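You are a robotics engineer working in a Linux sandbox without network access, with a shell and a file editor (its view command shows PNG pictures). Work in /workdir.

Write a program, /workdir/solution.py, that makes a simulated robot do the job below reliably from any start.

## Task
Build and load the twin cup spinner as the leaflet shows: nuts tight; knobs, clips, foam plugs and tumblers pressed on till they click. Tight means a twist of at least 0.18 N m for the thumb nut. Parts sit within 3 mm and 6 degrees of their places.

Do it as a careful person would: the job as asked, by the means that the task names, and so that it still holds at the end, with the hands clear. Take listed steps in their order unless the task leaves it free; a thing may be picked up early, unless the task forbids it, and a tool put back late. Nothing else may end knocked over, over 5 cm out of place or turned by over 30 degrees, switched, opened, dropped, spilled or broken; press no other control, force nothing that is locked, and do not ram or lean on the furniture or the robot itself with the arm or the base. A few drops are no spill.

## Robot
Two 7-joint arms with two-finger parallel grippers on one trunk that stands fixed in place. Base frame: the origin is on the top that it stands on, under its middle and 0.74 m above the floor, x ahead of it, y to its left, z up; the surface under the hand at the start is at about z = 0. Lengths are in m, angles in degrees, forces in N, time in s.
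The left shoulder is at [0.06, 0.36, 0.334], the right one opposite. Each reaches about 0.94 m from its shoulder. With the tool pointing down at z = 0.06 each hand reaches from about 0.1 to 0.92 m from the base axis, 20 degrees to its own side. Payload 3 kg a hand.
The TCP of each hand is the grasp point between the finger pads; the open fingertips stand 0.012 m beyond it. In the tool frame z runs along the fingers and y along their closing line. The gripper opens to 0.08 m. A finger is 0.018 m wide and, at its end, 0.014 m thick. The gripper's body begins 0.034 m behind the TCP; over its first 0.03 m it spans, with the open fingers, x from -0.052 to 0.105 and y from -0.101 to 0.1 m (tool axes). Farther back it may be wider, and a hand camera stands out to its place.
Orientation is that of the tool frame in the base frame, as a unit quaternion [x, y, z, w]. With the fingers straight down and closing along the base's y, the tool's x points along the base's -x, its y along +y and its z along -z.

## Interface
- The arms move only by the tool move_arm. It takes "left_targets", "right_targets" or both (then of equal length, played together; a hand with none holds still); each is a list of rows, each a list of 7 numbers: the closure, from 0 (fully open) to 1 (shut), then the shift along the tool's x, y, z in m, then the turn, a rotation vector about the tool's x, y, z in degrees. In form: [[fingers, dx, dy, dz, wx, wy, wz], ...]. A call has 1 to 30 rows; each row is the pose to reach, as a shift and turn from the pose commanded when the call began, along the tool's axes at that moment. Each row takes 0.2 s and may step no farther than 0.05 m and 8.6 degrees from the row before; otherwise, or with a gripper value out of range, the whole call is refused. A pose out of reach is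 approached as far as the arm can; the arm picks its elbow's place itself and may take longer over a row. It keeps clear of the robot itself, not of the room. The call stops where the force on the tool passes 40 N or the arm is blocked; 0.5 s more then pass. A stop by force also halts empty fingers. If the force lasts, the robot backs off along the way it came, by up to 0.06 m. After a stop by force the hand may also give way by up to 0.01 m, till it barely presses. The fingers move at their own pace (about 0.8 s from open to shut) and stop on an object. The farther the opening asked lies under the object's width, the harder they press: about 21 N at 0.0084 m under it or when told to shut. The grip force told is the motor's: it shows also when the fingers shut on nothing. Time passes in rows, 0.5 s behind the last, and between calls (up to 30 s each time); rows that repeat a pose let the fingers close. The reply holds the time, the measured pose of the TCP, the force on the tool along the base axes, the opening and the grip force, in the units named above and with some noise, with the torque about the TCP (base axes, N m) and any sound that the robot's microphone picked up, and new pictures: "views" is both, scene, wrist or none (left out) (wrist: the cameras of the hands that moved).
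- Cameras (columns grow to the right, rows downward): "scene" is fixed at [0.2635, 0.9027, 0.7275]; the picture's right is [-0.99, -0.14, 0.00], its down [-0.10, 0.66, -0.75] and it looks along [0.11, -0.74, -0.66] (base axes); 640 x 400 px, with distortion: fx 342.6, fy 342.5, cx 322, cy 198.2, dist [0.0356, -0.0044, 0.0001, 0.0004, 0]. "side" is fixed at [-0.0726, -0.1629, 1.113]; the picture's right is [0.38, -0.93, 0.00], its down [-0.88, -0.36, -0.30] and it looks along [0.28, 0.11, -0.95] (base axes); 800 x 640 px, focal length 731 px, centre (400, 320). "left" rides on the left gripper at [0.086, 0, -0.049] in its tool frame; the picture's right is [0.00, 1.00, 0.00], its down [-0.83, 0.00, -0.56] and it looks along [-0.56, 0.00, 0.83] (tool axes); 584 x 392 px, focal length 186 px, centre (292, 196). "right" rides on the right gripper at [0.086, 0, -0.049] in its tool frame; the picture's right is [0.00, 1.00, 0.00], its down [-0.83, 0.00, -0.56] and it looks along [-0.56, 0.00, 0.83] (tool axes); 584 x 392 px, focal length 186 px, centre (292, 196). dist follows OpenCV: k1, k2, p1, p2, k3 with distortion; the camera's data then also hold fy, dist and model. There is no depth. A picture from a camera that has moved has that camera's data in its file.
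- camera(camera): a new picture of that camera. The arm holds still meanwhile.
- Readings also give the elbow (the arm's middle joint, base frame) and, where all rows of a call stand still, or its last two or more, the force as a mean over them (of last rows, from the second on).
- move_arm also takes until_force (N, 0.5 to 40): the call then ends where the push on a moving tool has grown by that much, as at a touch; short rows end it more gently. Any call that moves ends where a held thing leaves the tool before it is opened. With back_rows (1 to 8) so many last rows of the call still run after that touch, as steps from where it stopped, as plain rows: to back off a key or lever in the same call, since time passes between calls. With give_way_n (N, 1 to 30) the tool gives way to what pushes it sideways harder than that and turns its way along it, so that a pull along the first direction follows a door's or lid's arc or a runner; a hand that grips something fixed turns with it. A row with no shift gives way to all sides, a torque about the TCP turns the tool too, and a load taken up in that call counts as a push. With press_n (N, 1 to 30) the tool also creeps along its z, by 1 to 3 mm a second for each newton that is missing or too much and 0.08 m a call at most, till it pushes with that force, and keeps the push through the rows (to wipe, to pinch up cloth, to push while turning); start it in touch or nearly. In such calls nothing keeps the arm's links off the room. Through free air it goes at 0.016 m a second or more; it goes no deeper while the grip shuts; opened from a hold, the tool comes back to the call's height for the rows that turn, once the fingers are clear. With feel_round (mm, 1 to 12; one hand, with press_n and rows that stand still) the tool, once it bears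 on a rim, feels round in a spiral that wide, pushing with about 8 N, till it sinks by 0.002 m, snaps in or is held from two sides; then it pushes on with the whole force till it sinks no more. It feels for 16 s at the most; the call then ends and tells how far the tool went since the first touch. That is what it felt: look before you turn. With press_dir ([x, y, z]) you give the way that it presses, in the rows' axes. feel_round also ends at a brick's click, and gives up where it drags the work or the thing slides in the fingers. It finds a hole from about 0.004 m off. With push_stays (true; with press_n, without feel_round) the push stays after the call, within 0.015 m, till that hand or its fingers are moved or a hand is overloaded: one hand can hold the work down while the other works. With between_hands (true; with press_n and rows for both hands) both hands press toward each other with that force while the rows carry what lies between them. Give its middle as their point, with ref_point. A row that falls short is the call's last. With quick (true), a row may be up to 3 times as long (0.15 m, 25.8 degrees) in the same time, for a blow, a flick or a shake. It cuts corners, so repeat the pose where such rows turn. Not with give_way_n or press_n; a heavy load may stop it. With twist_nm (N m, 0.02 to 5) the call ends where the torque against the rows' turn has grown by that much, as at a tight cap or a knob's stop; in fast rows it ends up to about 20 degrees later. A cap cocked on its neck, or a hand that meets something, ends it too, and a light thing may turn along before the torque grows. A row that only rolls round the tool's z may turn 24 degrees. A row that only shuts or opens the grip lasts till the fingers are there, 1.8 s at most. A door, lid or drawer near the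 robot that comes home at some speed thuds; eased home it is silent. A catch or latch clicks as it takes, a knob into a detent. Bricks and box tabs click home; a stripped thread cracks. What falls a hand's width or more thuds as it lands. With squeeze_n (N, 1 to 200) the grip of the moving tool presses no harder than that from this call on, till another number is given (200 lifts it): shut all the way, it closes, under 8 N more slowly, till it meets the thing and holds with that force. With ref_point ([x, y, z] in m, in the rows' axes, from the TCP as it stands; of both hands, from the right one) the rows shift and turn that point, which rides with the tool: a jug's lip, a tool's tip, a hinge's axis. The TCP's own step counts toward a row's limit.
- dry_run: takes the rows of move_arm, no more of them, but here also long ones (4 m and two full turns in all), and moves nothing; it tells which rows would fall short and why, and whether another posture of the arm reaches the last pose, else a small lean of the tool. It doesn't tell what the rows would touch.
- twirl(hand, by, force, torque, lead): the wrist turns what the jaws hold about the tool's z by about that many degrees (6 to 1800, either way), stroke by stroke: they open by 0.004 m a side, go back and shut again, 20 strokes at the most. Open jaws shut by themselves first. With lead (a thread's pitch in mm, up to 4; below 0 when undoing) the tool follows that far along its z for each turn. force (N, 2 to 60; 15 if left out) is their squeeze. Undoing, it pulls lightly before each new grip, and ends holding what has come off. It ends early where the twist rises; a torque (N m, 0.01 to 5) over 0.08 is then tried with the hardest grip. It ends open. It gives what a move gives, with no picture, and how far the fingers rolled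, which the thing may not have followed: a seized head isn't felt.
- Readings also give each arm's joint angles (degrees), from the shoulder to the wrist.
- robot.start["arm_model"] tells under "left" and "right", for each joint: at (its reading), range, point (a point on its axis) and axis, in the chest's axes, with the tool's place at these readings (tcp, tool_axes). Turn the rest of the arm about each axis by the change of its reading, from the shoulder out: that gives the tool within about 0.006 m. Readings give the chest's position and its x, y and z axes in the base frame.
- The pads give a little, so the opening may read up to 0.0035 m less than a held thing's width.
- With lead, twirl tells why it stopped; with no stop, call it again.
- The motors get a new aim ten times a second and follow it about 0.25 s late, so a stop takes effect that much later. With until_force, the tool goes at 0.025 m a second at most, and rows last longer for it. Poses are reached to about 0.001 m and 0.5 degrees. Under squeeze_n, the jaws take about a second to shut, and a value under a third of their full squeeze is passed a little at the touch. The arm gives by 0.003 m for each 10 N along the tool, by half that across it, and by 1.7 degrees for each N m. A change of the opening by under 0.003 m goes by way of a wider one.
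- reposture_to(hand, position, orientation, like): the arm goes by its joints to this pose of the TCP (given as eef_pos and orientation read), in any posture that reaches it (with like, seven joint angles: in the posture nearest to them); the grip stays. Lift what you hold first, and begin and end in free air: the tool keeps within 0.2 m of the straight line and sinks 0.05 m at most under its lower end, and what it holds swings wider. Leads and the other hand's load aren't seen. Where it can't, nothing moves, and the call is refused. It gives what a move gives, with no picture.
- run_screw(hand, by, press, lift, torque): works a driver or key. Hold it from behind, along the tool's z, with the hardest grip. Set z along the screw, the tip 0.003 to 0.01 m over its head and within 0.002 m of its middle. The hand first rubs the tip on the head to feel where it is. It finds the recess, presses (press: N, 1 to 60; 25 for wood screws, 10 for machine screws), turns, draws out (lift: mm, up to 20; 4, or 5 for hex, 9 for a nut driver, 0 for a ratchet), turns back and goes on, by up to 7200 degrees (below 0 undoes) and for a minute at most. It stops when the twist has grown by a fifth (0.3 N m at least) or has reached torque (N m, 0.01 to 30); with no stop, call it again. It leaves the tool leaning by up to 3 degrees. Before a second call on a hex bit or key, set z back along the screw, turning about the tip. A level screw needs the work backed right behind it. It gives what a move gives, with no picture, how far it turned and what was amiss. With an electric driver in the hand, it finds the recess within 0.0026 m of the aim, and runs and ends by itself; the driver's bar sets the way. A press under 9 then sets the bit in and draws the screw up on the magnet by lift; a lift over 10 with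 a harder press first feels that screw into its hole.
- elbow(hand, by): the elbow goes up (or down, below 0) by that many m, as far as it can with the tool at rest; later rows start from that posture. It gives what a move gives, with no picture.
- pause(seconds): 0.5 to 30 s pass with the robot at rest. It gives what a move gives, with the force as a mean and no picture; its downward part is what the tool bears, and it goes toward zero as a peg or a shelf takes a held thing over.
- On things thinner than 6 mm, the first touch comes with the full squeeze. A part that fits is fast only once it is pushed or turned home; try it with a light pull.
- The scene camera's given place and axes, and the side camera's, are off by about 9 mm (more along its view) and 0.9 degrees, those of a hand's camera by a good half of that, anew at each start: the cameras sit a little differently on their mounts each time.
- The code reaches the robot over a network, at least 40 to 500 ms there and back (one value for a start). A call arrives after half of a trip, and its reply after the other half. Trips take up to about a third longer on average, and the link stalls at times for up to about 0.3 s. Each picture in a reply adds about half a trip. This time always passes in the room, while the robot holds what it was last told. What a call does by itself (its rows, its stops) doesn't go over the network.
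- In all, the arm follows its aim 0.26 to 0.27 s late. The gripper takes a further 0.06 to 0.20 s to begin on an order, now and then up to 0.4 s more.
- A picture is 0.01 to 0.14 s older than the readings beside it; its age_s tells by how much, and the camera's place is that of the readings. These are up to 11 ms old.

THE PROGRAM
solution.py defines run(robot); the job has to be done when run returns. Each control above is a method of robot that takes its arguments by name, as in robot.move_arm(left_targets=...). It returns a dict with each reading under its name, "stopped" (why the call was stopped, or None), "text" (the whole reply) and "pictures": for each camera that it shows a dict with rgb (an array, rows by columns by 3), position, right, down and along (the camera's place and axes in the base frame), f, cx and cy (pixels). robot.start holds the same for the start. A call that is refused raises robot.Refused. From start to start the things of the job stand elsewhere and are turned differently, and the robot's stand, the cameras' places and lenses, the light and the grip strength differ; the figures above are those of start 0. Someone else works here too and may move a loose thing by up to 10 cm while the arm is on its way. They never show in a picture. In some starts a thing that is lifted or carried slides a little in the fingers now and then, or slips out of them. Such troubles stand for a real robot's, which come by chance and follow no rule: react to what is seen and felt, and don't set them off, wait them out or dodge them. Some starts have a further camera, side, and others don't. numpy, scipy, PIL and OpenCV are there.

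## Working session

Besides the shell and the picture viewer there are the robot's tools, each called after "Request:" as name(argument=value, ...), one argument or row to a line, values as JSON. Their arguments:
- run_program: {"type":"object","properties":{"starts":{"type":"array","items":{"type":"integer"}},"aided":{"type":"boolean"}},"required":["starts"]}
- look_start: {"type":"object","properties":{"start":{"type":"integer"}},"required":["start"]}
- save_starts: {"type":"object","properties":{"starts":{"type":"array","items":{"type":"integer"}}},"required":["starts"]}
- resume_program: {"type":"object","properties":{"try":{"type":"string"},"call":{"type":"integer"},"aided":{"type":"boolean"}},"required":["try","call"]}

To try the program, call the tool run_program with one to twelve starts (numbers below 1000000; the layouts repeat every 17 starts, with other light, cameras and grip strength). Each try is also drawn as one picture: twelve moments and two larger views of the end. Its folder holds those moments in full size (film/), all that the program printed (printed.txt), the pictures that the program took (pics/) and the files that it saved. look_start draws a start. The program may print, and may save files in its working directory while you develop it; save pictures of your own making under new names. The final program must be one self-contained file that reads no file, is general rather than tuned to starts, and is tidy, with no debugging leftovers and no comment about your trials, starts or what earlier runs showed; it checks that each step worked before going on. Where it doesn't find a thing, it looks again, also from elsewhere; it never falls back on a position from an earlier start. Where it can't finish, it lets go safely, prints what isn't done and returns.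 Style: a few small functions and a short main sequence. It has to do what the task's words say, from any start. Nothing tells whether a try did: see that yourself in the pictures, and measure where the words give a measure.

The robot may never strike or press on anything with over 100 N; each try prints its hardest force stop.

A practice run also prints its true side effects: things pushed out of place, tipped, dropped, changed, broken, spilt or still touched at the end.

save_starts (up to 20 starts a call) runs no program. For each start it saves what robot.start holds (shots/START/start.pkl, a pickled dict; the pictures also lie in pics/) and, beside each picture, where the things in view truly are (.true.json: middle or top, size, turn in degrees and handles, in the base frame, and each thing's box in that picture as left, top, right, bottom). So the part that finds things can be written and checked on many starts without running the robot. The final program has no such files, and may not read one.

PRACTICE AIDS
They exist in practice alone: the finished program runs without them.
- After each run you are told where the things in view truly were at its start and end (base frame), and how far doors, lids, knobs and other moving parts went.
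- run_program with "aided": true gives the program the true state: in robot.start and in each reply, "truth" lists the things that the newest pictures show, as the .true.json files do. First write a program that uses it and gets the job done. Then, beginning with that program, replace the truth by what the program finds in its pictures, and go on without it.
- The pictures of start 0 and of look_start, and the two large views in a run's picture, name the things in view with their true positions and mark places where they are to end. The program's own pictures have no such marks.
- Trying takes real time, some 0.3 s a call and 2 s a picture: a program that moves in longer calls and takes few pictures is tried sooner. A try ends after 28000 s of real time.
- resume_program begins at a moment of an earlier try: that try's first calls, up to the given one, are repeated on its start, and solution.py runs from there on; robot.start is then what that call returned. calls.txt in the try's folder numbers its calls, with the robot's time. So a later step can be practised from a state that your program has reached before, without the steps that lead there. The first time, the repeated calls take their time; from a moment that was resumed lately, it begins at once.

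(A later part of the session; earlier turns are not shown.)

```bash
cd /workdir && cat src/80_skills.py
```

```text
# ---------------------------------------------------------------- handling the parts

def misfit(part, first, second):
    """How far (mm) and by what angle two poses of a part differ; a round part's own turn doesn't count."""
    step = inv(first) @ second
    turn = np.degrees(np.arccos(min(step[2, 2], 1))) if part.kind.folds == ROUND else norm(turn_of(step))
    return np.array([norm(apply(step, part.shape.centre) - part.shape.centre), turn])


def others(cell, *but):
    return [part for part in cell.parts if part not in but and not part.astray]


def refit(thing, picture, hiders, play):
    """Fits a thing anew and returns how well, and the fit. A small change is taken up by half, a large one if plain."""
    before, trials = thing.pose, []
    for reaches, handicap in (((3, 2, 1.5), 0), ((9, 6, 4, 2.5, 1.5), 0.04)):
        trials.append((fit(thing, [picture], play, hiders, reaches) - handicap, thing.pose))
        thing.pose = before
    found, seen = max(trials, key=lambda trial: trial[0])
    if found > 0.25:
        after = raised(seen, (before - seen)[2, 3])
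        thing.pose = blend(before, after, 0.5 if (misfit(thing, before, after) < (2, 2)).all() else 1)
    return found, Thing(thing.name, thing.shape, seen)


def spot(cell, part, picture):
    """Fits a loose part anew, and marks it as astray if it doesn't show."""
    before, hiders = part.pose, others(cell, part)
    score = likeness(refit(part, picture, hiders, (8, 8, 0.7, 0, 0, 8))[1], [picture], hiders)
    if score is not None and score < 0.4 * part.kind.likeness:
        part.pose, part.astray = before, True
        raise Trouble(f'the {part.name} is not where it was')


def locate_plate(cell, picture):
    """Fits the plate anew, and marks it as astray if it doesn't show."""
    before = cell.plate.pose
    if 0 < refit(cell.plate, picture, others(cell), (4, 4, 0.7, 0, 0, 2))[0] < 0.36:
        cell.plate.pose, cell.plate.astray = before, True
        raise Trouble('the plate is not where it was')


def imprint(picture, load):
    """The edges of a load that show plainly: their points in the tool's frame, and what to multiply the grain by."""
    seen = Thing(load.name, load.shape, load.pose)
    fit(seen, [picture], (1, 1, 1, 0, 0, 1), reaches=(4, 2))
    points, pixels, normals = picture.outline(seen.shape, seen.pose)
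    pixels += picture.edge_offsets(pixels, normals, 2.5)[0][:, None] * normals
    local = apply(inv(picture.camera), points)
    local[:, :2] = (pixels - picture.middle) / picture.focal * local[:, 2:]
    plain = np.flatnonzero((picture.sample(picture.grain, pixels) * facing(normals)).real > 0.4)
    plain = plain[::len(plain) // 120 + 1]
    return apply(picture.arm.mount, local[plain]), facing(normals[plain])


def find_slide(picture, points, facings):
    """The slide in the fingers that best explains the picture; none unless one is plainly better than none."""
    def match(slides):
        pixels = picture.project(apply(picture.tool @ slides, points))
        return (picture.sample(picture.grain, pixels) * facings).real.sum(-1) / (len(points) + 5)

    shifts = np.array([pose((x, 0, z)) for x in np.arange(-24, 24.1, 0.8) for z in np.arange(-4, 30, 0.8)])
    best, doubts = (match(np.eye(4)) + 0.15, np.eye(4)), shifts[:, :3, 3] @ picture.tool[:3, :3].T * (0.02, 0.02, 0.005)
    for pitch in np.arange(-18, 18.1, 0.75) if best[0] < 0.75 else ():
        scores = match(shifts @ pose(turn=pitch * Y)) - norm(doubts, axis=1) - 0.012 * abs(pitch)
        best = max(best, (scores.max(), shifts[scores.argmax()] @ pose(turn=pitch * Y)), key=lambda entry: entry[0])
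    return best[1]


def check_hold(arm, picture):
    """Follows the load if it has slid in the fingers; if far, it has to be put down and taken anew."""
    if abs(arm.gap - arm.held_gap) > 4:
        raise Trouble(f'the {arm.load.name} has left the fingers')
    points, facings = arm.imprint
    slide = find_slide(picture, points, facings)
    arm.hold, arm.imprint = slide @ arm.hold, (apply(slide, points), facings)
    arm.load.pose = picture.tool @ arm.hold
    if norm(slide[:3, 3]) > 4 or norm(turn_of(slide)) > 4:
        arm.misses += 1
        raise Trouble(f'the {arm.load.name} has slid in the fingers')


def approach(way):
    """Brings the hand to the start of a way, opened as far as needed if it is empty."""
    way.arm.attempts.append(way.path[3])
    if not way.arm.load:
        way.arm.jaws(way.gap)
    way.arm.go(way.posture, way.path[0])


def descend(arm, tool):
    """Goes on gently toward the work, noting the way back."""
    arm.trail.append(arm.pose)
    if not arm.slide(tool, until_force=4):
        raise Touch(f'the {arm.name} hand met something')


def back_out(arm):
    while arm.trail:
        arm.slide(arm.trail.pop())


def settle(arm, tool, direction):
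    """Hops to and fro along a direction till the tool stands squarely on the line through this pose."""
    for _ in range(10):
        error = (tool - arm.pose)[:3, 3]
        along = error @ direction
        if norm(error - along * direction) < 0.5 and norm(turn_of(inv(arm.pose) @ tool)) < 0.5:
            return
        arm.checked(arm.play([pose((np.copysign(1.5, along) - along) * direction) @ tool]))


def push(arm, direction, force, seat, **options):
    """Presses along a direction till the tool sinks no more or is past its seat; tells whether a click was heard."""
    clicked = False
    for _ in range(12):
        before = arm.pose
        rows = int(np.clip((seat - before)[:3, 3] @ direction / (0.4 * force), 0, 22)) + 6
        reply = arm.still(rows, press_n=force, press_dir=(direction @ before[:3, :3]).tolist(), **options)
        clicked |= bool(re.search('heard:.*(snap|click)', reply['text']))
        if reply['stopped'] or (arm.pose - before)[:3, 3] @ direction < 0.7 or (arm.pose - seat)[:3, 3] @ direction > 3:
            break
    return clicked


def close_on(way):
    """Shuts the fingers on a part, which they square up, and notes how they hold it."""
    arm, part = way.arm, way.part
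    arm.checked(arm.jaws(0))
    if abs(arm.gap + 1 - way.grasp.width) > 3.5:
        arm.jaws(way.gap)
        part.astray = True
        raise Trouble(f'the fingers missed the {part.name}')
    slid = inv(arm.pose) @ part.pose @ way.grasp.tool
    arm.hold = pose(slid[:3, 3] * (1, 0, 1), turn_of(slid) * Y) @ inv(way.grasp.tool)
    arm.load, arm.held_gap, arm.misses = part, arm.gap, 0
    picture = look(arm)
    part.pose = picture.tool @ arm.hold
    arm.imprint = imprint(picture, part)


def grip(cell, way):
    """Gets hold of a loose part, steering by what the hand's camera shows."""
    arm, part = way.arm, way.part
    part.pose = way.place
    approach(way)
    for height in (22, 0):
        spot(cell, part, look(arm))
        if (misfit(part, way.place, part.pose) > (6, 8)).any():
            raise Trouble(f'the {part.name} stands elsewhere')
        descend(arm, raised(part.pose @ way.grasp.tool, height))
    close_on(way)
    del arm.trail[1:]


def take(cell, way):
    grip(cell, way)
    back_out(way.arm)


def bring(cell, way, place=None):
    """Carries the load to where it meets its place on the plate, or else on the bench; returns the tool's seat."""
    arm = way.arm
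    approach(way)
    for height in (22, 0, None):
        picture = look(arm)
        check_hold(arm, picture)
        if place is not None:
            locate_plate(cell, picture)
        seat = (way.path[-1] @ inv(way.grasp.tool) if place is None else cell.plate.pose @ place) @ inv(arm.hold)
        if norm((seat - way.path[-1])[:3, 3]) > 8 or norm(turn_of(inv(seat) @ way.path[-1])) > 6:
            raise Trouble(f'the way for the {way.part.name} has changed')
        if height is not None:
            descend(arm, raised(pose(way.entry) @ seat, height))
    return seat


def release(arm, gap):
    arm.checked(arm.jaws(gap))
    arm.load.pose, arm.load = arm.pose @ arm.hold, None


def set_down(cell, way):
    """Lowers the load till the bench bears it, even if that is a little sooner than expected, and lets go."""
    arm = way.arm
    try:
        seat = bring(cell, way)
    except Touch:
        seat = way.path[-1]
        if (arm.pose - seat)[2, 3] > 35:
            raise
    push(arm, -Z, 3, raised(seat, -5))
    release(arm, way.gap)
    way.part.pose = pose((arm.pose - way.path[-1])[:3, 3] * (1, 1, 0)) @ way.place
    back_out(arm)


def carry(cell, cost, first, second):
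    """Takes a part and sets it down, if a way for that was found."""
    if cost < np.inf:
        take(cell, first)
        set_down(cell, second)


def wriggle(arm, direction, force, seat):
    """Rolls a square shank that bears on its socket to and fro under a push, at several heights, till it slips in."""
    def left():
        return (seat - arm.pose)[:3, 3] @ direction

    face = left()
    for rise, roll in itertools.product((0, 1.4, -1.4), (3, -3)):
        if left() < max(face - 6, 10):
            return
        start = raised(pose(-(face + 4) * direction) @ seat, rise)
        arm.slide(start)
        settle(arm, start, direction)
        push(arm, direction, force, seat)
        for _ in range(4):
            if left() > face - 6:
                tool = turn_about(arm.pose[:3, 3], roll * direction) @ arm.pose
                arm.play([tool] * 5, press_n=force, press_dir=(direction @ arm.pose[:3, :3]).tolist())


def press_home(arm, kind, direction, seat):
    """Presses the load in, lightly at first and feeling round if it bears on a rim; tells whether it got to its depth."""
    clicked, keyed = push(arm, direction, 4, seat), isinstance(kind, ArmKind)
    if keyed:
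        wriggle(arm, direction, 5, seat)
    for force, feels in ((kind.force, False), (kind.force, True), (2 * kind.force, False))[:1 if keyed else 3]:
        if (seat - arm.pose)[:3, 3] @ direction > -3:
            clicked |= push(arm, direction, force, seat, **({'feel_round': 4} if feels else {}))
        if abs((seat - arm.pose)[:3, 3] @ direction) < (4.5 if clicked or keyed else 1.8) and clicked >= kind.clicks:
            return True
    return False


def enter(cell, part, place):
    """Notes that a part sits in a place on the plate."""
    part.place, part.pose = place, cell.plate.pose @ place
    cell.plate.riders.append(part)


def fasten(cell, way, place):
    """Presses the load into its place on the plate and lets go once it sits there."""
    arm, part = way.arm, way.part
    if not press_home(arm, part.kind, -unit(way.entry), cell.plate.pose @ place @ inv(arm.hold)):
        arm.hold = arm.hold @ turn_about(part.shape.centre, 180 * Y * part.maybe_reversed)
        raise Trouble(f'the {part.name} did not go home')
    release(arm, way.gap)
    enter(cell, part, place)
    back_out(arm)


def mount(cell, way):
    """Brings the load to its place on the plate and fastens it."""
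    place = inv(cell.plate.pose) @ way.place
    settle(way.arm, pose(way.entry) @ bring(cell, way, place), -unit(way.entry))
    way.arm.trail.append(way.arm.pose)
    fasten(cell, way, place)


def push_on(cell, way, short):
    """Grips a part that is short of its place by so much, and fastens it."""
    place = inv(cell.plate.pose) @ way.place
    approach(way)
    locate_plate(cell, look(way.arm))
    for shift in (way.entry, short * unit(way.entry)):
        way.part.pose = pose(shift) @ cell.plate.pose @ place
        descend(way.arm, way.part.pose @ way.grasp.tool)
    close_on(way)
    fasten(cell, way, place)


def seated(cell, part, picture):
    """Whether a picture shows a part in its place on the plate."""
    locate_plate(cell, picture)
    seen, hiders = Thing(part.name, part.shape, part.pose), others(cell, part)
    fit(seen, [picture], (2, 2, 2, 2, 2, 2), hiders, (4, 3, 2))
    plain = (likeness(seen, [picture], hiders) or 0) > 0.5 * part.kind.likeness
    return plain and (misfit(part, part.pose, seen.pose) < (3, 5)).all()


def confirm(cell, part):
    """Returns a fitted part once it is seen in its place, if need be from elsewhere."""
    if seated(cell, part, look(min(cell.arms, key=lambda arm: norm(arm.pose[:3, 3] - part.centre)))):
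        return part
    if any(seated(cell, part, picture) for picture in views(cell.arms, part.centre * (1, 1, 0), AROUND, 3)):
        return part
    cell.plate.riders.remove(part)
    part.place, part.astray = None, True
    raise Trouble(f'the {part.name} is not in its place')


def wind(start, sweep, step):
    """Tool poses that turn clockwise about the upright through the TCP."""
    return between(start, turn_about(start[:3, 3], -sweep * Z) @ start, 25, step)


def regrip(arm, start, gap):
    """Opens, swings back to the start of a stroke and shuts on the nut."""
    if arm.gap < gap - 2:
        arm.jaws(gap)
    back = between(arm.pose, start, 25, 8.3)
    arm.checked(arm.play(back + [start], [arm.closure] * len(back) + [0.8]))
    if not 22 < arm.gap < 28:
        raise Trouble('the fingers missed the nut')


def stroke(arm, start, sweep, gap):
    """Turns the nut on and lets go; tells whether it began to bind."""
    turns = wind(start, sweep, 8.3)
    reply = arm.play(turns + turns[-1:], [arm.closure] * len(turns) + [1 - gap / OPEN], start, twist_nm=0.7 * TIGHT)
    if 'torque grew' in (reply['stopped'] or ''):
        return True
    arm.checked(reply)
    return False


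def cinch(arm, start, sweep):
    """Turns the nut on in small steps; tells whether the wrist felt the twist asked for."""
    turns = [start] + wind(start, min(sweep, 40), 4.5)
    return any(arm.checked(arm.play([after], start=before)) and arm.read('torque')[2] > TIGHT
               for before, after in zip(turns, turns[1:]))


def tighten(cell, nut):
    """Runs a nut down its stud, stroke by stroke, till it is tight; now and then the arm takes up its posture anew."""
    way, sweep = plan_strokes(cell, nut, pose(-NUT_TRAVEL * Z) @ nut.pose)
    if not way:
        carry(cell, *cheapest(clearings(cell, nut.centre), 150))
        raise Trouble('no hand had room to turn the nut')
    arm, grip, binds = way.arm, inv(cell.plate.pose) @ way.place @ way.grasp.tool, False
    for count in range(int(600 * NUT_TRAVEL / sweep)):
        if count % 12 == 0:
            arm.jaws(way.gap)
            back_out(arm)
            approach(way)
            locate_plate(cell, look(arm))
            start = cell.plate.pose @ grip
            descend(arm, start)
        regrip(arm, start, way.gap)
        if binds and cinch(arm, start, sweep):
            nut.place, nut.pose = pose(-NUT_TRAVEL * Z) @ nut.place, way.place
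            return
        binds = not binds and stroke(arm, start, sweep, way.gap)
    raise Trouble('the nut does not get tight')


def hand_space():
    """Points in the plate's frame that hand and wrist take up in the usual grasps, grasp by grasp and lane by lane."""
    points = np.vstack([hand_points(40)[::9], cylinder(58, (-250, -130)).skin(45)])
    usual = [(-170, 30, -36, yaw) for yaw in (25, -10, -45)] + [(-15, 62, 15, 0), (100, 26, 15, 0), (230, 68, 45, 0)]
    usual += [(x, 50, 45, 0) for x in (-15, 40)]
    tools = [pose((x, 60 * side, z), side * yaw * Z) @ pose(turn=tilt * Y) @ axes_pose(0 * Z, -np.sign(tilt) * X, -Z)
             for x, z, tilt, yaw in usual for side in (-1, 1)]
    return apply(np.array(tools), points)


HAND_SPACE = hand_space()


def crowding(cell, origin, place):
    """How much room the hands would lack with the plate at a place, with a cost for its way there."""
    fixed = [thing for thing in cell.obstacles(cell.plate, *cell.parts) if thing.name != 'bench']
    staying = [part for part in cell.parts if part.name not in ('motor', 'bridge', 'nut')]
    points = apply(place, HAND_SPACE)
    lacks = np.maximum(np.r_[25 - clearance(points, fixed), 8 - clearance(points[:6], staying)], 0)
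    return lacks @ lacks / 20 + (misfit(cell.plate, origin, place) ** 2) @ (0.012, 0.3)


def plate_fits(cell, place):
    return clearance(apply(place, RIM)[None], cell.standing(cell.plate))[0] > 5


def drags(cell, target):
    """For each stud, the drag that brings the plate nearest to a target: its cost, the way to the stud and the goal."""
    def remaining(place):
        return misfit(cell.plate, place, target) @ (1, 8)

    for stud in STUDS:
        goals = [cell.plate.pose @ pose(shift) @ turn_about(stud, np.degrees(np.cross(stud, shift) / (RUB ** 2 + stud @ stud)))
                 for shift in np.array(list(itertools.product(range(-36, 37, 6), range(-72, 73, 6), [0.0])))]
        goals = (goal for goal in sorted(goals, key=remaining) if remaining(goal) < remaining(cell.plate.pose) - 5)
        for goal in itertools.islice((goal for goal in goals if plate_fits(cell, goal)), 0, 60, 12):
            ahead = unit(apply(inv(cell.plate.pose) @ goal, stud)[0] - stud)
            holds = [grasp for yaw in (0, 45, 90, -45) for rise, pitches in ((22, (-15, 0, 15)), (25, (-30, 30)))
                     for grasp in grasps([stud + rise * Z], 6, spin(Z, yaw) @ ahead, pitches, cost=abs(yaw) / 3)]
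            cost, way, _ = plan_move(cell, *(Site(cell, cell.plate, holds, place) for place in (cell.plate.pose, goal)))
            if way:
                yield cost + 3 * remaining(goal), way, goal
                break


def drag_plate(cell, way, goal):
    """Takes a little of the plate's weight by a stud, draws it over the bench and finds it anew."""
    arm = way.arm
    approach(way)
    locate_plate(cell, look(arm))
    descend(arm, cell.plate.pose @ way.grasp.tool)
    arm.checked(arm.jaws(0))
    before = arm.pose
    if arm.gap > 3:
        arm.play(between(before, raised(goal @ way.grasp.tool, 2), 5, 2)[:30], until_force=25)
    arm.jaws(way.gap)
    shift = pose((arm.pose - before)[:3, 3] * (1, 1, 0))
    cell.plate.pose, cell.plate.astray, arm.trail = shift @ cell.plate.pose, True, [shift @ arm.trail[0]]
    back_out(arm)
    seek(cell, cell.plate)


def make_room(cell, origin):
    """Slides the bare plate a little, held by a stud, if it lies too near a base or the leaflet."""
    places = [origin @ pose((dx, dy, 0), yaw * Z)
              for dx, dy, yaw in itertools.product(range(-45, 46, 15), range(-60, 61, 12), range(-12, 13, 3))]
    target = min((place for place in places if plate_fits(cell, place)), key=lambda place: crowding(cell, origin, place),
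                 default=origin)
    for _ in range(8):
        needed = crowding(cell, origin, cell.plate.pose) > crowding(cell, origin, target) + 20
        best = min(drags(cell, target) if needed else (), key=lambda drag: drag[0], default=None)
        if not best:
            return
        drag_plate(cell, *best[1:])
```

```bash
cd /workdir && cat src/90_main.py; cat dev/wrap.py; cat dev/build.sh dev/ed.py
```

```text
# ---------------------------------------------------------------- the job

def plan_pick(cell, loose, goal, entry):
    """Ways to take one of these parts and to bring it to its goal, or else a step nearer to that."""
    ready = [part for part in loose if not awry(cell, part, part.pose)]
    sites = [(Site(cell, part, holds, part.pose), Site(cell, part, holds, goal, entry))
             for part in ready or loose for holds in [usable_grasps(part, part.kind.grasps)]]
    if ready:
        direct = min((plan_move(cell, *pair) for pair in sites), key=lambda move: move[0])
        best = cheapest((move for pair in sites for move in relays(cell, *pair, direct)), 110)
        if direct[0] < np.inf and direct[0] <= best[0]:
            return *direct[1:], True
    else:
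        part, holds = loose[0], usable_grasps(loose[0])
        best = cheapest(rightings(cell, part, holds, part.pose), 120)
        best = best if best[1] else cheapest(shiftings(cell, part, holds), 200)
    if best[0] == np.inf:
        best = cheapest((move for source, target in sites for move in clearings(
            cell, source.part.centre if target.best_way(cell.arms) else goal[:3, 3], source.part)), 150)
    if best[0] == np.inf:
        raise Trouble(f'no hand can bring the {loose[0].name} to its place')
    return *best[1:], False


def plan_put(arm, goal=None, entry=None):
    """A way to bring the load, held as it is, to its goal, or else to a free spot."""
    cell, part = arm.cell, arm.load
    holds = [Grasp(inv(arm.hold), arm.held_gap + 1, 0)]
    places = ((place, SET_DOWN) for places in free_places(cell, part, arm.pose[:3, 3]) for place in places)
    for place, way_in in itertools.chain([(goal, entry)] if goal is not None else [], places):
        way = Site(cell, part, holds, place, way_in).best_way([arm])
        if way:
            return way, place is goal
    raise Trouble(f'there is nowhere to put the {part.name}')


def recover(cell):
    """Gets the hands back to free air, and notes a load that is gone."""
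    for arm in cell.arms:
        if arm.load and arm.still(3) and abs(arm.gap - arm.held_gap) > 4:
            arm.load.pose, arm.load.astray, arm.load = arm.pose @ arm.hold, True, None
        if not arm.load and arm.gap > 2 and arm.read('grasp_force') > 5:
            arm.jaws(arm.gap + 8)
        back_out(arm)


def persist(cell, action, *arguments):
    """Does something, and tries again after a mishap."""
    for attempt in range(TRIES):
        try:
            recover(cell)
            for thing in (cell.plate, *cell.parts):
                if thing.astray:
                    seek(cell, thing)
            return action(cell, *arguments)
        except Trouble as trouble:
            if attempt == TRIES - 1:
                raise
            print('Trying again:', trouble)
            for arm in cell.arms:
                arm.failures, arm.misses = arm.failures + arm.attempts[-1:], arm.misses + 1
        finally:
            for arm in cell.arms:
                arm.attempts = []


def shortfall(part, goal, entry):
    """How far a part has still to go if it lies on its way into a place; None if it lies otherwise."""
    short = (part.centre - apply(goal, part.shape.centre)[0]) @ unit(entry)
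    in_line = any((misfit(part, pose(short * unit(entry)) @ goal @ turn, part.pose) < (4, 11)).all()
                  for turn in part.kind.turns)
    return short if in_line and -4 < short < norm(entry) else None


def fetch(cell, loose, goal, entry):
    """Takes one of these parts, first any that lies on the plate; returns the way on and whether it leads to the goal."""
    loose = [part for part in loose if PLATE.distance(apply(inv(cell.plate.pose), part.centre * (1, 1, 0))) < 5] or loose
    first, way, final = plan_pick(cell, loose, goal, entry)
    take(cell, first)
    return way, final


def install(cell, name, place):
    """Brings a part of a kind to a place on the plate, if need be by way of the bench, and returns it."""
    for _ in range(TRIES):
        for part in cell.plate.riders:
            if part.name == name and norm((part.place - place)[:3, 3]) < 10:
                return confirm(cell, part)
        goal, entry = cell.plate.pose @ place, cell.plate.pose[:3, :3] @ KINDS[name].entry
        loose = [part for part in cell.parts if part.name == name and part.place is None]
        holder = next((arm for arm in cell.arms if arm.load), None)
        begun = [(part, shortfall(part, goal, entry)) for part in loose if not holder]
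        part, short = next((pair for pair in begun if pair[1] is not None), (None, None))
        if part and short < 2.5:
            enter(cell, part, place)
        elif part and (way := Site(cell, part, usable_grasps(part), goal, entry).best_way(cell.arms)):
            push_on(cell, way, short)
        else:
            aim = goal if holder and holder.misses < 2 and holder.load.name == name else None
            way, final = plan_put(holder, aim, entry) if holder else fetch(cell, loose, goal, entry)
            (mount if final else set_down)(cell, way)
    raise Trouble(f'the {name} cannot be turned the right way')


def free_corners(cell):
    """Takes away the small parts that the motors, once they stand, would shut in."""
    motors = {k: Thing('motor', MOTOR, cell.plate.pose @ place) for k, (_, place) in enumerate(leaflet_steps()[:2])}
    for part in cell.parts:
        if part.name != 'motor' and clearance(part.centre[None, None], motors.values(), 60)[0] < FAR:
            room, cell.room = cell.room, {**cell.room, **motors}
            way, cell.room = Site(cell, part, usable_grasps(part), part.pose).best_way(cell.arms), room
            if not way or way.cost > 90:
                carry(cell, *cheapest(removals(cell, part, motors[0].centre), 150))


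def withdraw(cell):
    """Sets down what a hand still holds, and takes both hands clear."""
    for arm in cell.arms:
        if arm.load:
            set_down(cell, plan_put(arm)[0])
    for arm in cell.arms:
        arm.park()


def run(robot):
    cell, steps = Cell(robot), leaflet_steps()
    try:
        survey(cell)
        persist(cell, make_room, cell.plate.pose)
        persist(cell, free_corners)
        while steps:
            part = persist(cell, install, *steps[0])
            if part.name == 'nut':
                persist(cell, tighten, part)
            del steps[0]
        print('The spinner is built and loaded.')
    except Trouble as trouble:
        print(f'Stopped: {trouble}. Not done:', ', '.join(name for name, _ in steps))
    try:
        recover(cell)
        withdraw(cell)
    except Trouble as trouble:
        print('The hands are not clear:', trouble)


# ================= development wrapper =================
import pickle, time, traceback, builtins, glob, resource
np.set_printoptions(precision=1, suppress=True, linewidth=200, legacy='1.25')
G = globals(); LOG = open('log.txt', 'w'); LOOKS = []; S = dict(calls=0, cell=None, step=0, troubles=[], truth=None)
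def log(*a): builtins.print('%d %.0f' % (S['calls'], S['cell'].reading['clock'] if S['cell'] else 0), *a, file=LOG, flush=True)
def print(*a):
    log('PRINT', *a); S['troubles'].append('%d@%d ' % (S['step'], S['calls']) + ' '.join(map(str, a))[:150].replace('Trying again: the ', ''))
class Proxy:
    def __init__(s, r): s.r = r; s.start = r.start; s.Refused = r.Refused
    def __getattr__(s, n):
        def f(**k):
            out = getattr(s.r, n)(**k); S['calls'] += 1; S['truth'] = out.get('truth') or S['truth']
            h = re.findall('heard:.*', out.get('text', ''))
            if h or out.get('stopped'): log('  ~', n, *h, str(out.get('stopped'))[:110])
            if S.get('verbose') and n == 'move_arm' and 'press_n' in k:
                hand = 'left' if 'left_targets' in k else 'right'; rows = k[hand + '_targets']
                R = S['cell'].plate.pose; log('    >', len(rows), 'turn %.0f' % norm(rows[-1][4:]), 'at', apply(inv(R), 1000 * np.array(out[hand + '_eef_pos']))[0], 'F', np.array(out[hand + '_force']) @ R[:3, :3], 'T', (100 * np.array(out[hand + '_torque']) @ R[:3, :3]).round())
            return out
        return f
def wrap(name, before=None, after=None):
    f = G[name]
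    def g(*a, **k):
        c = before(*a, **k) if before else None
        try: out = f(*a, **k)
        except Trouble:
            if after and name in ('spot', 'locate_plate'): after(c, None, *a, **k)
            raise
        if after: after(c, out, *a, **k)
        return out
    G[name] = g
def dd(a, b): return '[%.1f %.1f %.1f/%.1f]' % (*(b - a)[:3, 3], turn_of(b @ inv(a))[2])
def tl(T): return int(round(np.degrees(np.arccos(np.clip(-T[2, 2], -1, 1))))) * (1 if T[2, 0] > 0 else -1)
def true_err(p):
    n = dict(arm='collar', plate='base plate').get(p.name.split()[-1], p.name.split()[-1]); c = p.centre
    t = [1000 * np.array(t['centre']) - c for t in S['truth'] or [] if n in t['name']]
    return 'true[%.1f %.1f %.1f]' % tuple(min(t, key=norm)) if t and min(map(norm, t)) < 110 else ''
def a_look(c, p, arm):
    cell = arm.cell; LOOKS.append(dict(call=S['calls'], arm=arm.name, tool=arm.pose, gap=arm.gap, mount=arm.mount, q=arm.posture, plate=cell.plate.pose, load=arm.load and arm.load.name, hold=arm.hold,
        parts=[(t.name, t.pose, t.place is not None, t.astray, t is arm.load) for t in cell.parts]))
wrap('look', None, a_look)
def a_spot(c, o, cell, part, pic, *a):
    s = likeness(S['seen'], [pic], others(cell, part)); log('  spot', part.name, dd(c, part.pose), 'like', s and round(s, 2), 'fit', dd(c, S['seen'].pose), true_err(part))
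wrap('spot', lambda cell, part, *a: part.pose, a_spot)
wrap('locate_plate', lambda cell, *a: cell.plate.pose, lambda c, o, cell, *a: log('  plate', dd(c, cell.plate.pose), 'fit', dd(c, S['seen'].pose), 'found %.2f' % S['found'], true_err(cell.plate)))
def a_fit(c, o, thing, *a, **k): S['found'] = o; S['fit'] = (c, thing.pose)
wrap('refit', None, lambda c, o, *a: S.update(seen=o[1]))
wrap('fit', lambda thing, *a, **k: thing.pose, a_fit)
def a_hold(c, o, arm, pic):
    pts, fa = arm.imprint; m = lambda h: (pic.sample(pic.grain, pic.project(apply(pic.tool @ h @ inv(arm.hold), pts))) * fa).real.sum() / (len(pts) + 5)
    log('  hold %d %.2f gap %.1f' % (len(pts), m(arm.hold), arm.gap), true_err(arm.load))
    if not np.allclose(c, arm.hold): M = arm.hold @ inv(c); print('slid', arm.load.name, M[:3, 3], turn_of(M)[1].round(1), 'was %.2f' % m(c))
wrap('check_hold', lambda arm, pic: arm.hold, a_hold)
wrap('likeness', None, lambda c, o, t, *a: S.update(like=(o, t.pose)))
wrap('seated', None, lambda c, o, cell, p, pic: log('  seated', o, p.name, dd(p.pose, S['like'][1]), misfit(p, p.pose, S['like'][1]), S['like'][0] and round(S['like'][0], 2), true_err(p)))
def a_push(c, o, arm, d, f, seat, **k):
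    e = (seat - arm.pose)[:3, 3]; R = S['cell'].plate.pose[:3, :3]
    log('  push', f, k or '', 'left %.1f' % (e @ d), 'side', (e - d * (e @ d)) @ R, 'F', arm.read('force') @ R, 'T', (100 * arm.read('torque') @ R).round(), 'CLICK' if o else '')
wrap('push', None, a_push)
def wy(w): return '%s %s cost %d tilt %d gap %d width %d at %s' % (w.part.name, w.arm.name, w.cost, tl(w.path[0]), w.gap, w.grasp.width, w.grasp.tool[:3, 3])
wrap('take', lambda cell, w: log('take', wy(w)), lambda c, o, cell, w: log('  taken gap %.1f' % w.arm.gap, 'grip', w.arm.read('grasp_force'), 'F', w.arm.read('force'), 'slid', (w.arm.hold @ w.grasp.tool)[:3, 3]))
wrap('mount', lambda cell, w, *a: log('mount', wy(w)), lambda c, o, cell, w, *a: log('  mounted'))
wrap('push_on', lambda cell, w, s: log('push_on', wy(w), 'short %.1f' % s))
wrap('find_stray', None, lambda c, o, cell, p, *a: log('  stray %.2f' % o[0], o[1] is not None and (apply(o[1], p.shape.centre)[0], turn_of(o[1]))))
wrap('wriggle', lambda *a: S.update(verbose=1), lambda *a: S.update(verbose=0))
wrap('set_down', lambda cell, w: log('set_down', wy(w), w.place[:3, 3]))
wrap('plan_strokes', None, lambda c, o, *a: log('strokes', o[0] and wy(o[0]), 'sweep', o[1]))
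wrap('regrip', None, lambda c, o, arm, *a: LOG.write('[0.0 %.1f F%.0f]' % (arm.gap, norm(arm.read('force')))))
wrap('cinch', lambda *a: S['calls'], lambda c, o, arm, *a: log('  cinch', o, S['calls'] - c, arm.read('torque')[2].round(2).item(), 'F', arm.read('force'), arm.posture.round()))
wrap('seek', lambda cell, p: log('seek', p.name, p.centre), lambda c, o, cell, p: log('  found', p.centre, turn_of(p.pose), true_err(p)))
wrap('find_walls', None, lambda c, o, cell, *a: log('walls', cell.room['back'].pose[0, 3].round(), cell.room['side'].pose[1, 3].round()))
wrap('find_plate', None, lambda c, o, cell: log('plate', cell.plate.pose[:2, 3], turn_of(cell.plate.pose), true_err(cell.plate)))
wrap('calibrate', None, lambda c, o, cell, p: log('calibrated', len(p), cell.plate.pose[:3, 3], turn_of(cell.plate.pose), true_err(cell.plate), *[np.r_[(inv(CAMERA) @ a.mount)[:3, 3], turn_of(inv(CAMERA) @ a.mount)] for a in cell.arms]))
wrap('search', None, lambda c, o, shape, *a, **k: o and log('<%s %s>' % (next((n for n, v in KINDS.items() if v.shape is shape), ''), ' '.join('%.2f' % t.score for t in o))))
wrap('drag_plate', lambda cell, w, goal: log('drag', wy(w), dd(cell.plate.pose, goal)))
_slide = Arm.slide
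def slide(arm, tool, *a, **k):
    q0, t0 = arm.posture, arm.pose
    try: return _slide(arm, tool, *a, **k)
    except Trouble as t:
        if 'short' in str(t):
            st = inv(arm.pose) @ tool; txt = arm.cell.robot.dry_run(**{arm.name + '_targets': [[arm.closure, *(st[:3, 3] / 1000), *turn_of(st)]]})['text']
            log('  SHORT by', (tool - arm.pose)[:3, 3], turn_of(st), 'of', (tool - t0)[:3, 3], 'q', q0.round(), arm.posture.round(), 'F', arm.read('force'), re.sub(r'.*?\(row', '', txt)[:110])
        raise
Arm.slide = slide
def state(cell):
    return dict(calls=S['calls'], step=S['step'], clock=cell.reading['clock'], start={k: v for k, v in S['start'].items() if k not in ('pictures', 'truth')}, plate=cell.plate.pose,
        room={k: (t.name, t.pose) for k, t in cell.room.items()}, parts=[(p.name, p.pose, p.place, p.astray) for p in cell.parts], arms=[(a.mount, a.home, a.closure, a.posture) for a in cell.arms])
def b_persist(cell, action, *a):
    if action.__name__ == 'install': S['step'] += 1
    pickle.dump(state(cell), open('state_%02d%s.pkl' % (S['step'], 't' if action.__name__ == 'tighten' else ''), 'wb')); pickle.dump(LOOKS, open('looks.pkl', 'wb'))
    log('== step', S['step'], action.__name__, a[0] if a and isinstance(a[0], str) else '', 'cpu %.0f' % time.process_time())
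    if S['step'] > STOP: raise KeyboardInterrupt
wrap('persist', b_persist)
def restore(cell, st):
    cell.plate.pose = st['plate']; shapes = dict(wall=Shape(Solid((8, 2000), 2000, (0, 2000))), leaflet=LEAFLET_STAND, rack=RACK)
    cell.room = {k: Thing(n, shapes[n], p) for k, (n, p) in st['room'].items()}; cell.parts = [Part(p[0]) for p in st['parts']]
    for p, (_, *v) in zip(cell.parts, st['parts']): p.pose, p.place, p.astray = v
    cell.plate.riders = [p for p in cell.parts if p.place is not None]
    for a, v in zip(cell.arms, st['arms']): a.mount, a.home, a.closure = v[:3]
import fcntl, ctypes, gc
def gated(f):
    def g(*a):
        for k in itertools.cycle(range(4)):
            lock = open('/tmp/slot%d' % k, 'w')
            try: fcntl.flock(lock, fcntl.LOCK_EX | fcntl.LOCK_NB); break
            except OSError: lock.close(); __import__('select').select([], [], [], 0.3)
        try: return f(*a)
        finally: gc.collect(); ctypes.CDLL('libc.so.6').malloc_trim(0); lock.close()
    return g
survey, seek = gated(survey), gated(seek)
final_run = run
def run(robot):
    proxy = Proxy(robot); S['start'] = robot.start; init = Cell.__init__
    if RESUME and robot.start['clock'] > 5:
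        st = pickle.load(open('/workdir/runs/%s/state_%s.pkl' % RESUME, 'rb')); S['start'] = st['start']; proxy.start = {**st['start'], **robot.start}
        builtins.print('resumed, posture off by', [abs(v[3] - robot.start[h + '_joint angles']).max().round() for v, h in zip(st['arms'], ('left', 'right')) if len(v) > 3])
        skip = max(st['step'] - 1, 0); S['calls'], S['step'] = st['calls'], skip; steps = leaflet_steps()
        def resumed(cell):
            restore(cell, st); G['leaflet_steps'] = lambda: steps
            if RESUME[1].endswith('t'):
                S['step'] += 1; persist(cell, tighten, min((p for p in cell.parts if p.place is not None), key=lambda p: norm((p.place - steps[skip][1])[:3, 3]))); del steps[0]
            del steps[:skip]
        G['survey'] = resumed; G['leaflet_steps'] = lambda: steps
        if st['step']: G['make_room'] = G['free_corners'] = lambda *a: None
    def cell_init(s, r): init(s, r); S['cell'] = s
    Cell.__init__ = cell_init
    try: final_run(proxy)
    except KeyboardInterrupt: pass
    except Exception: log(traceback.format_exc()); builtins.print(traceback.format_exc()[-500:])
    pickle.dump(LOOKS, open('looks.pkl', 'wb'))
    builtins.print('step', S['step'], 'cpu %.0f' % time.process_time(), 'MB %d' % (resource.getrusage(0).ru_maxrss / 1e3), '|', ' | '.join(S['troubles'])[-700:])
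#!/bin/bash
# build.sh [stop step] [run state]  -> dev solution.py ; build.sh final -> plain
cd /workdir; cat src/*.py > solution.py
if [ "$1" != final ]; then
  echo "STOP = ${1:-99}" >> solution.py
  if [ -n "$2" ]; then echo "RESUME = ('$2', '$3')" >> solution.py; python -c "
import pickle; s=pickle.load(open('runs/$2/state_$3.pkl','rb')); print('call', s['calls'], s['clock'])"; else echo "RESUME = None" >> solution.py; fi
  cat dev/wrap.py $EXTRA >> solution.py
fi
python -m py_compile solution.py

def sub(f, a, b, n=1):
    f = '/workdir/' + (f if '/' in f else __import__('glob').glob('/workdir/src/%s*' % f)[0][9:]); s = open(f).read()
    assert s.count(a) >= 1, (f, a)
    open(f, 'w').write(s.replace(a, b) if n == 0 else s.replace(a, b, n))
def block(f, start, end, new):
    f = '/workdir/' + (f if '/' in f else __import__('glob').glob('/workdir/src/%s*' % f)[0][9:]); s = open(f).read()
    i = s.index(start); j = s.index(end, i) if end else len(s)
    open(f, 'w').write(s[:i] + new + s[j:])
```

```bash
cd /workdir && for d in runs/040_*; do echo $d $(grep -h ' walls' $d/log.txt | awk '{print $(NF-1)","$NF}' | tr '\n' ' ') $(grep -h -m1 'calibrated' $d/log.txt | cut -c1-70); done
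```

```text
runs/040_start68 734.0,-531.0 734.0,-543.0 734.0,-530.0 27 49 calibrated 6 [290.3 96.4 0. ] [ -0. -0. -97.1] true[-0.3 -
runs/040_start69 734.0,-539.0 752.0,-347.0
runs/040_start70
runs/040_start71 761.0,-847.0 743.0,-847.0 733.0,-829.0 30 56 calibrated 6 [ 371.5 -202.9 0. ] [ -0. -0. -98.2] true[-0.
runs/040_start73 757.0,-846.0 757.0,-1048.0 733.0,-1030.0 32 57 calibrated 6 [ 347.5 -413.8 0. ] [ 0. 0. -75.7] true[0.5
runs/040_start74 696.0,-808.0 698.0,-976.0 684.0,-979.0 32 60 calibrated 6 [ 250.3 -380.9 0. ] [ -0. -0. -98.1] true[-0.
runs/040_start77 740.0,-843.0 732.0,-1055.0 734.0,-1029.0 35 72 calibrated 6 [ 358. -410.8 0. ] [ 0. 0. -85.2] true[0.0
runs/040_start79 731.0,-829.0 735.0,-839.0 734.0,-830.0 30 52 calibrated 6 [ 364.5 -222. 0. ] [ 0. 0. -76.1] true[-0.
runs/040_start80 734.0,-849.0 732.0,-1037.0 734.0,-1030.0 36 66 calibrated 6 [ 363.8 -412.4 0. ] [ -0. -0. -96.8] true[0.2
runs/040_start81 739.0,-838.0 741.0,-1026.0 734.0,-1030.0 31 52 calibrated 6 [ 321.9 -404.1 0. ] [ 0. 0. -83.9] true[0.1
runs/040_start82 702.0,-866.0 702.0,-872.0 683.0,-879.0 32 60 calibrated 6 [ 291.3 -273.1 0. ] [ 0. 0. -77.8] true[-0.
runs/040_start84 743.0,-817.0 747.0,-827.0 733.0,-828.0 31 56 calibrated 6 [ 363.2 -218.2 0. ] [ 0. 0. -82.7] true[-0.
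```

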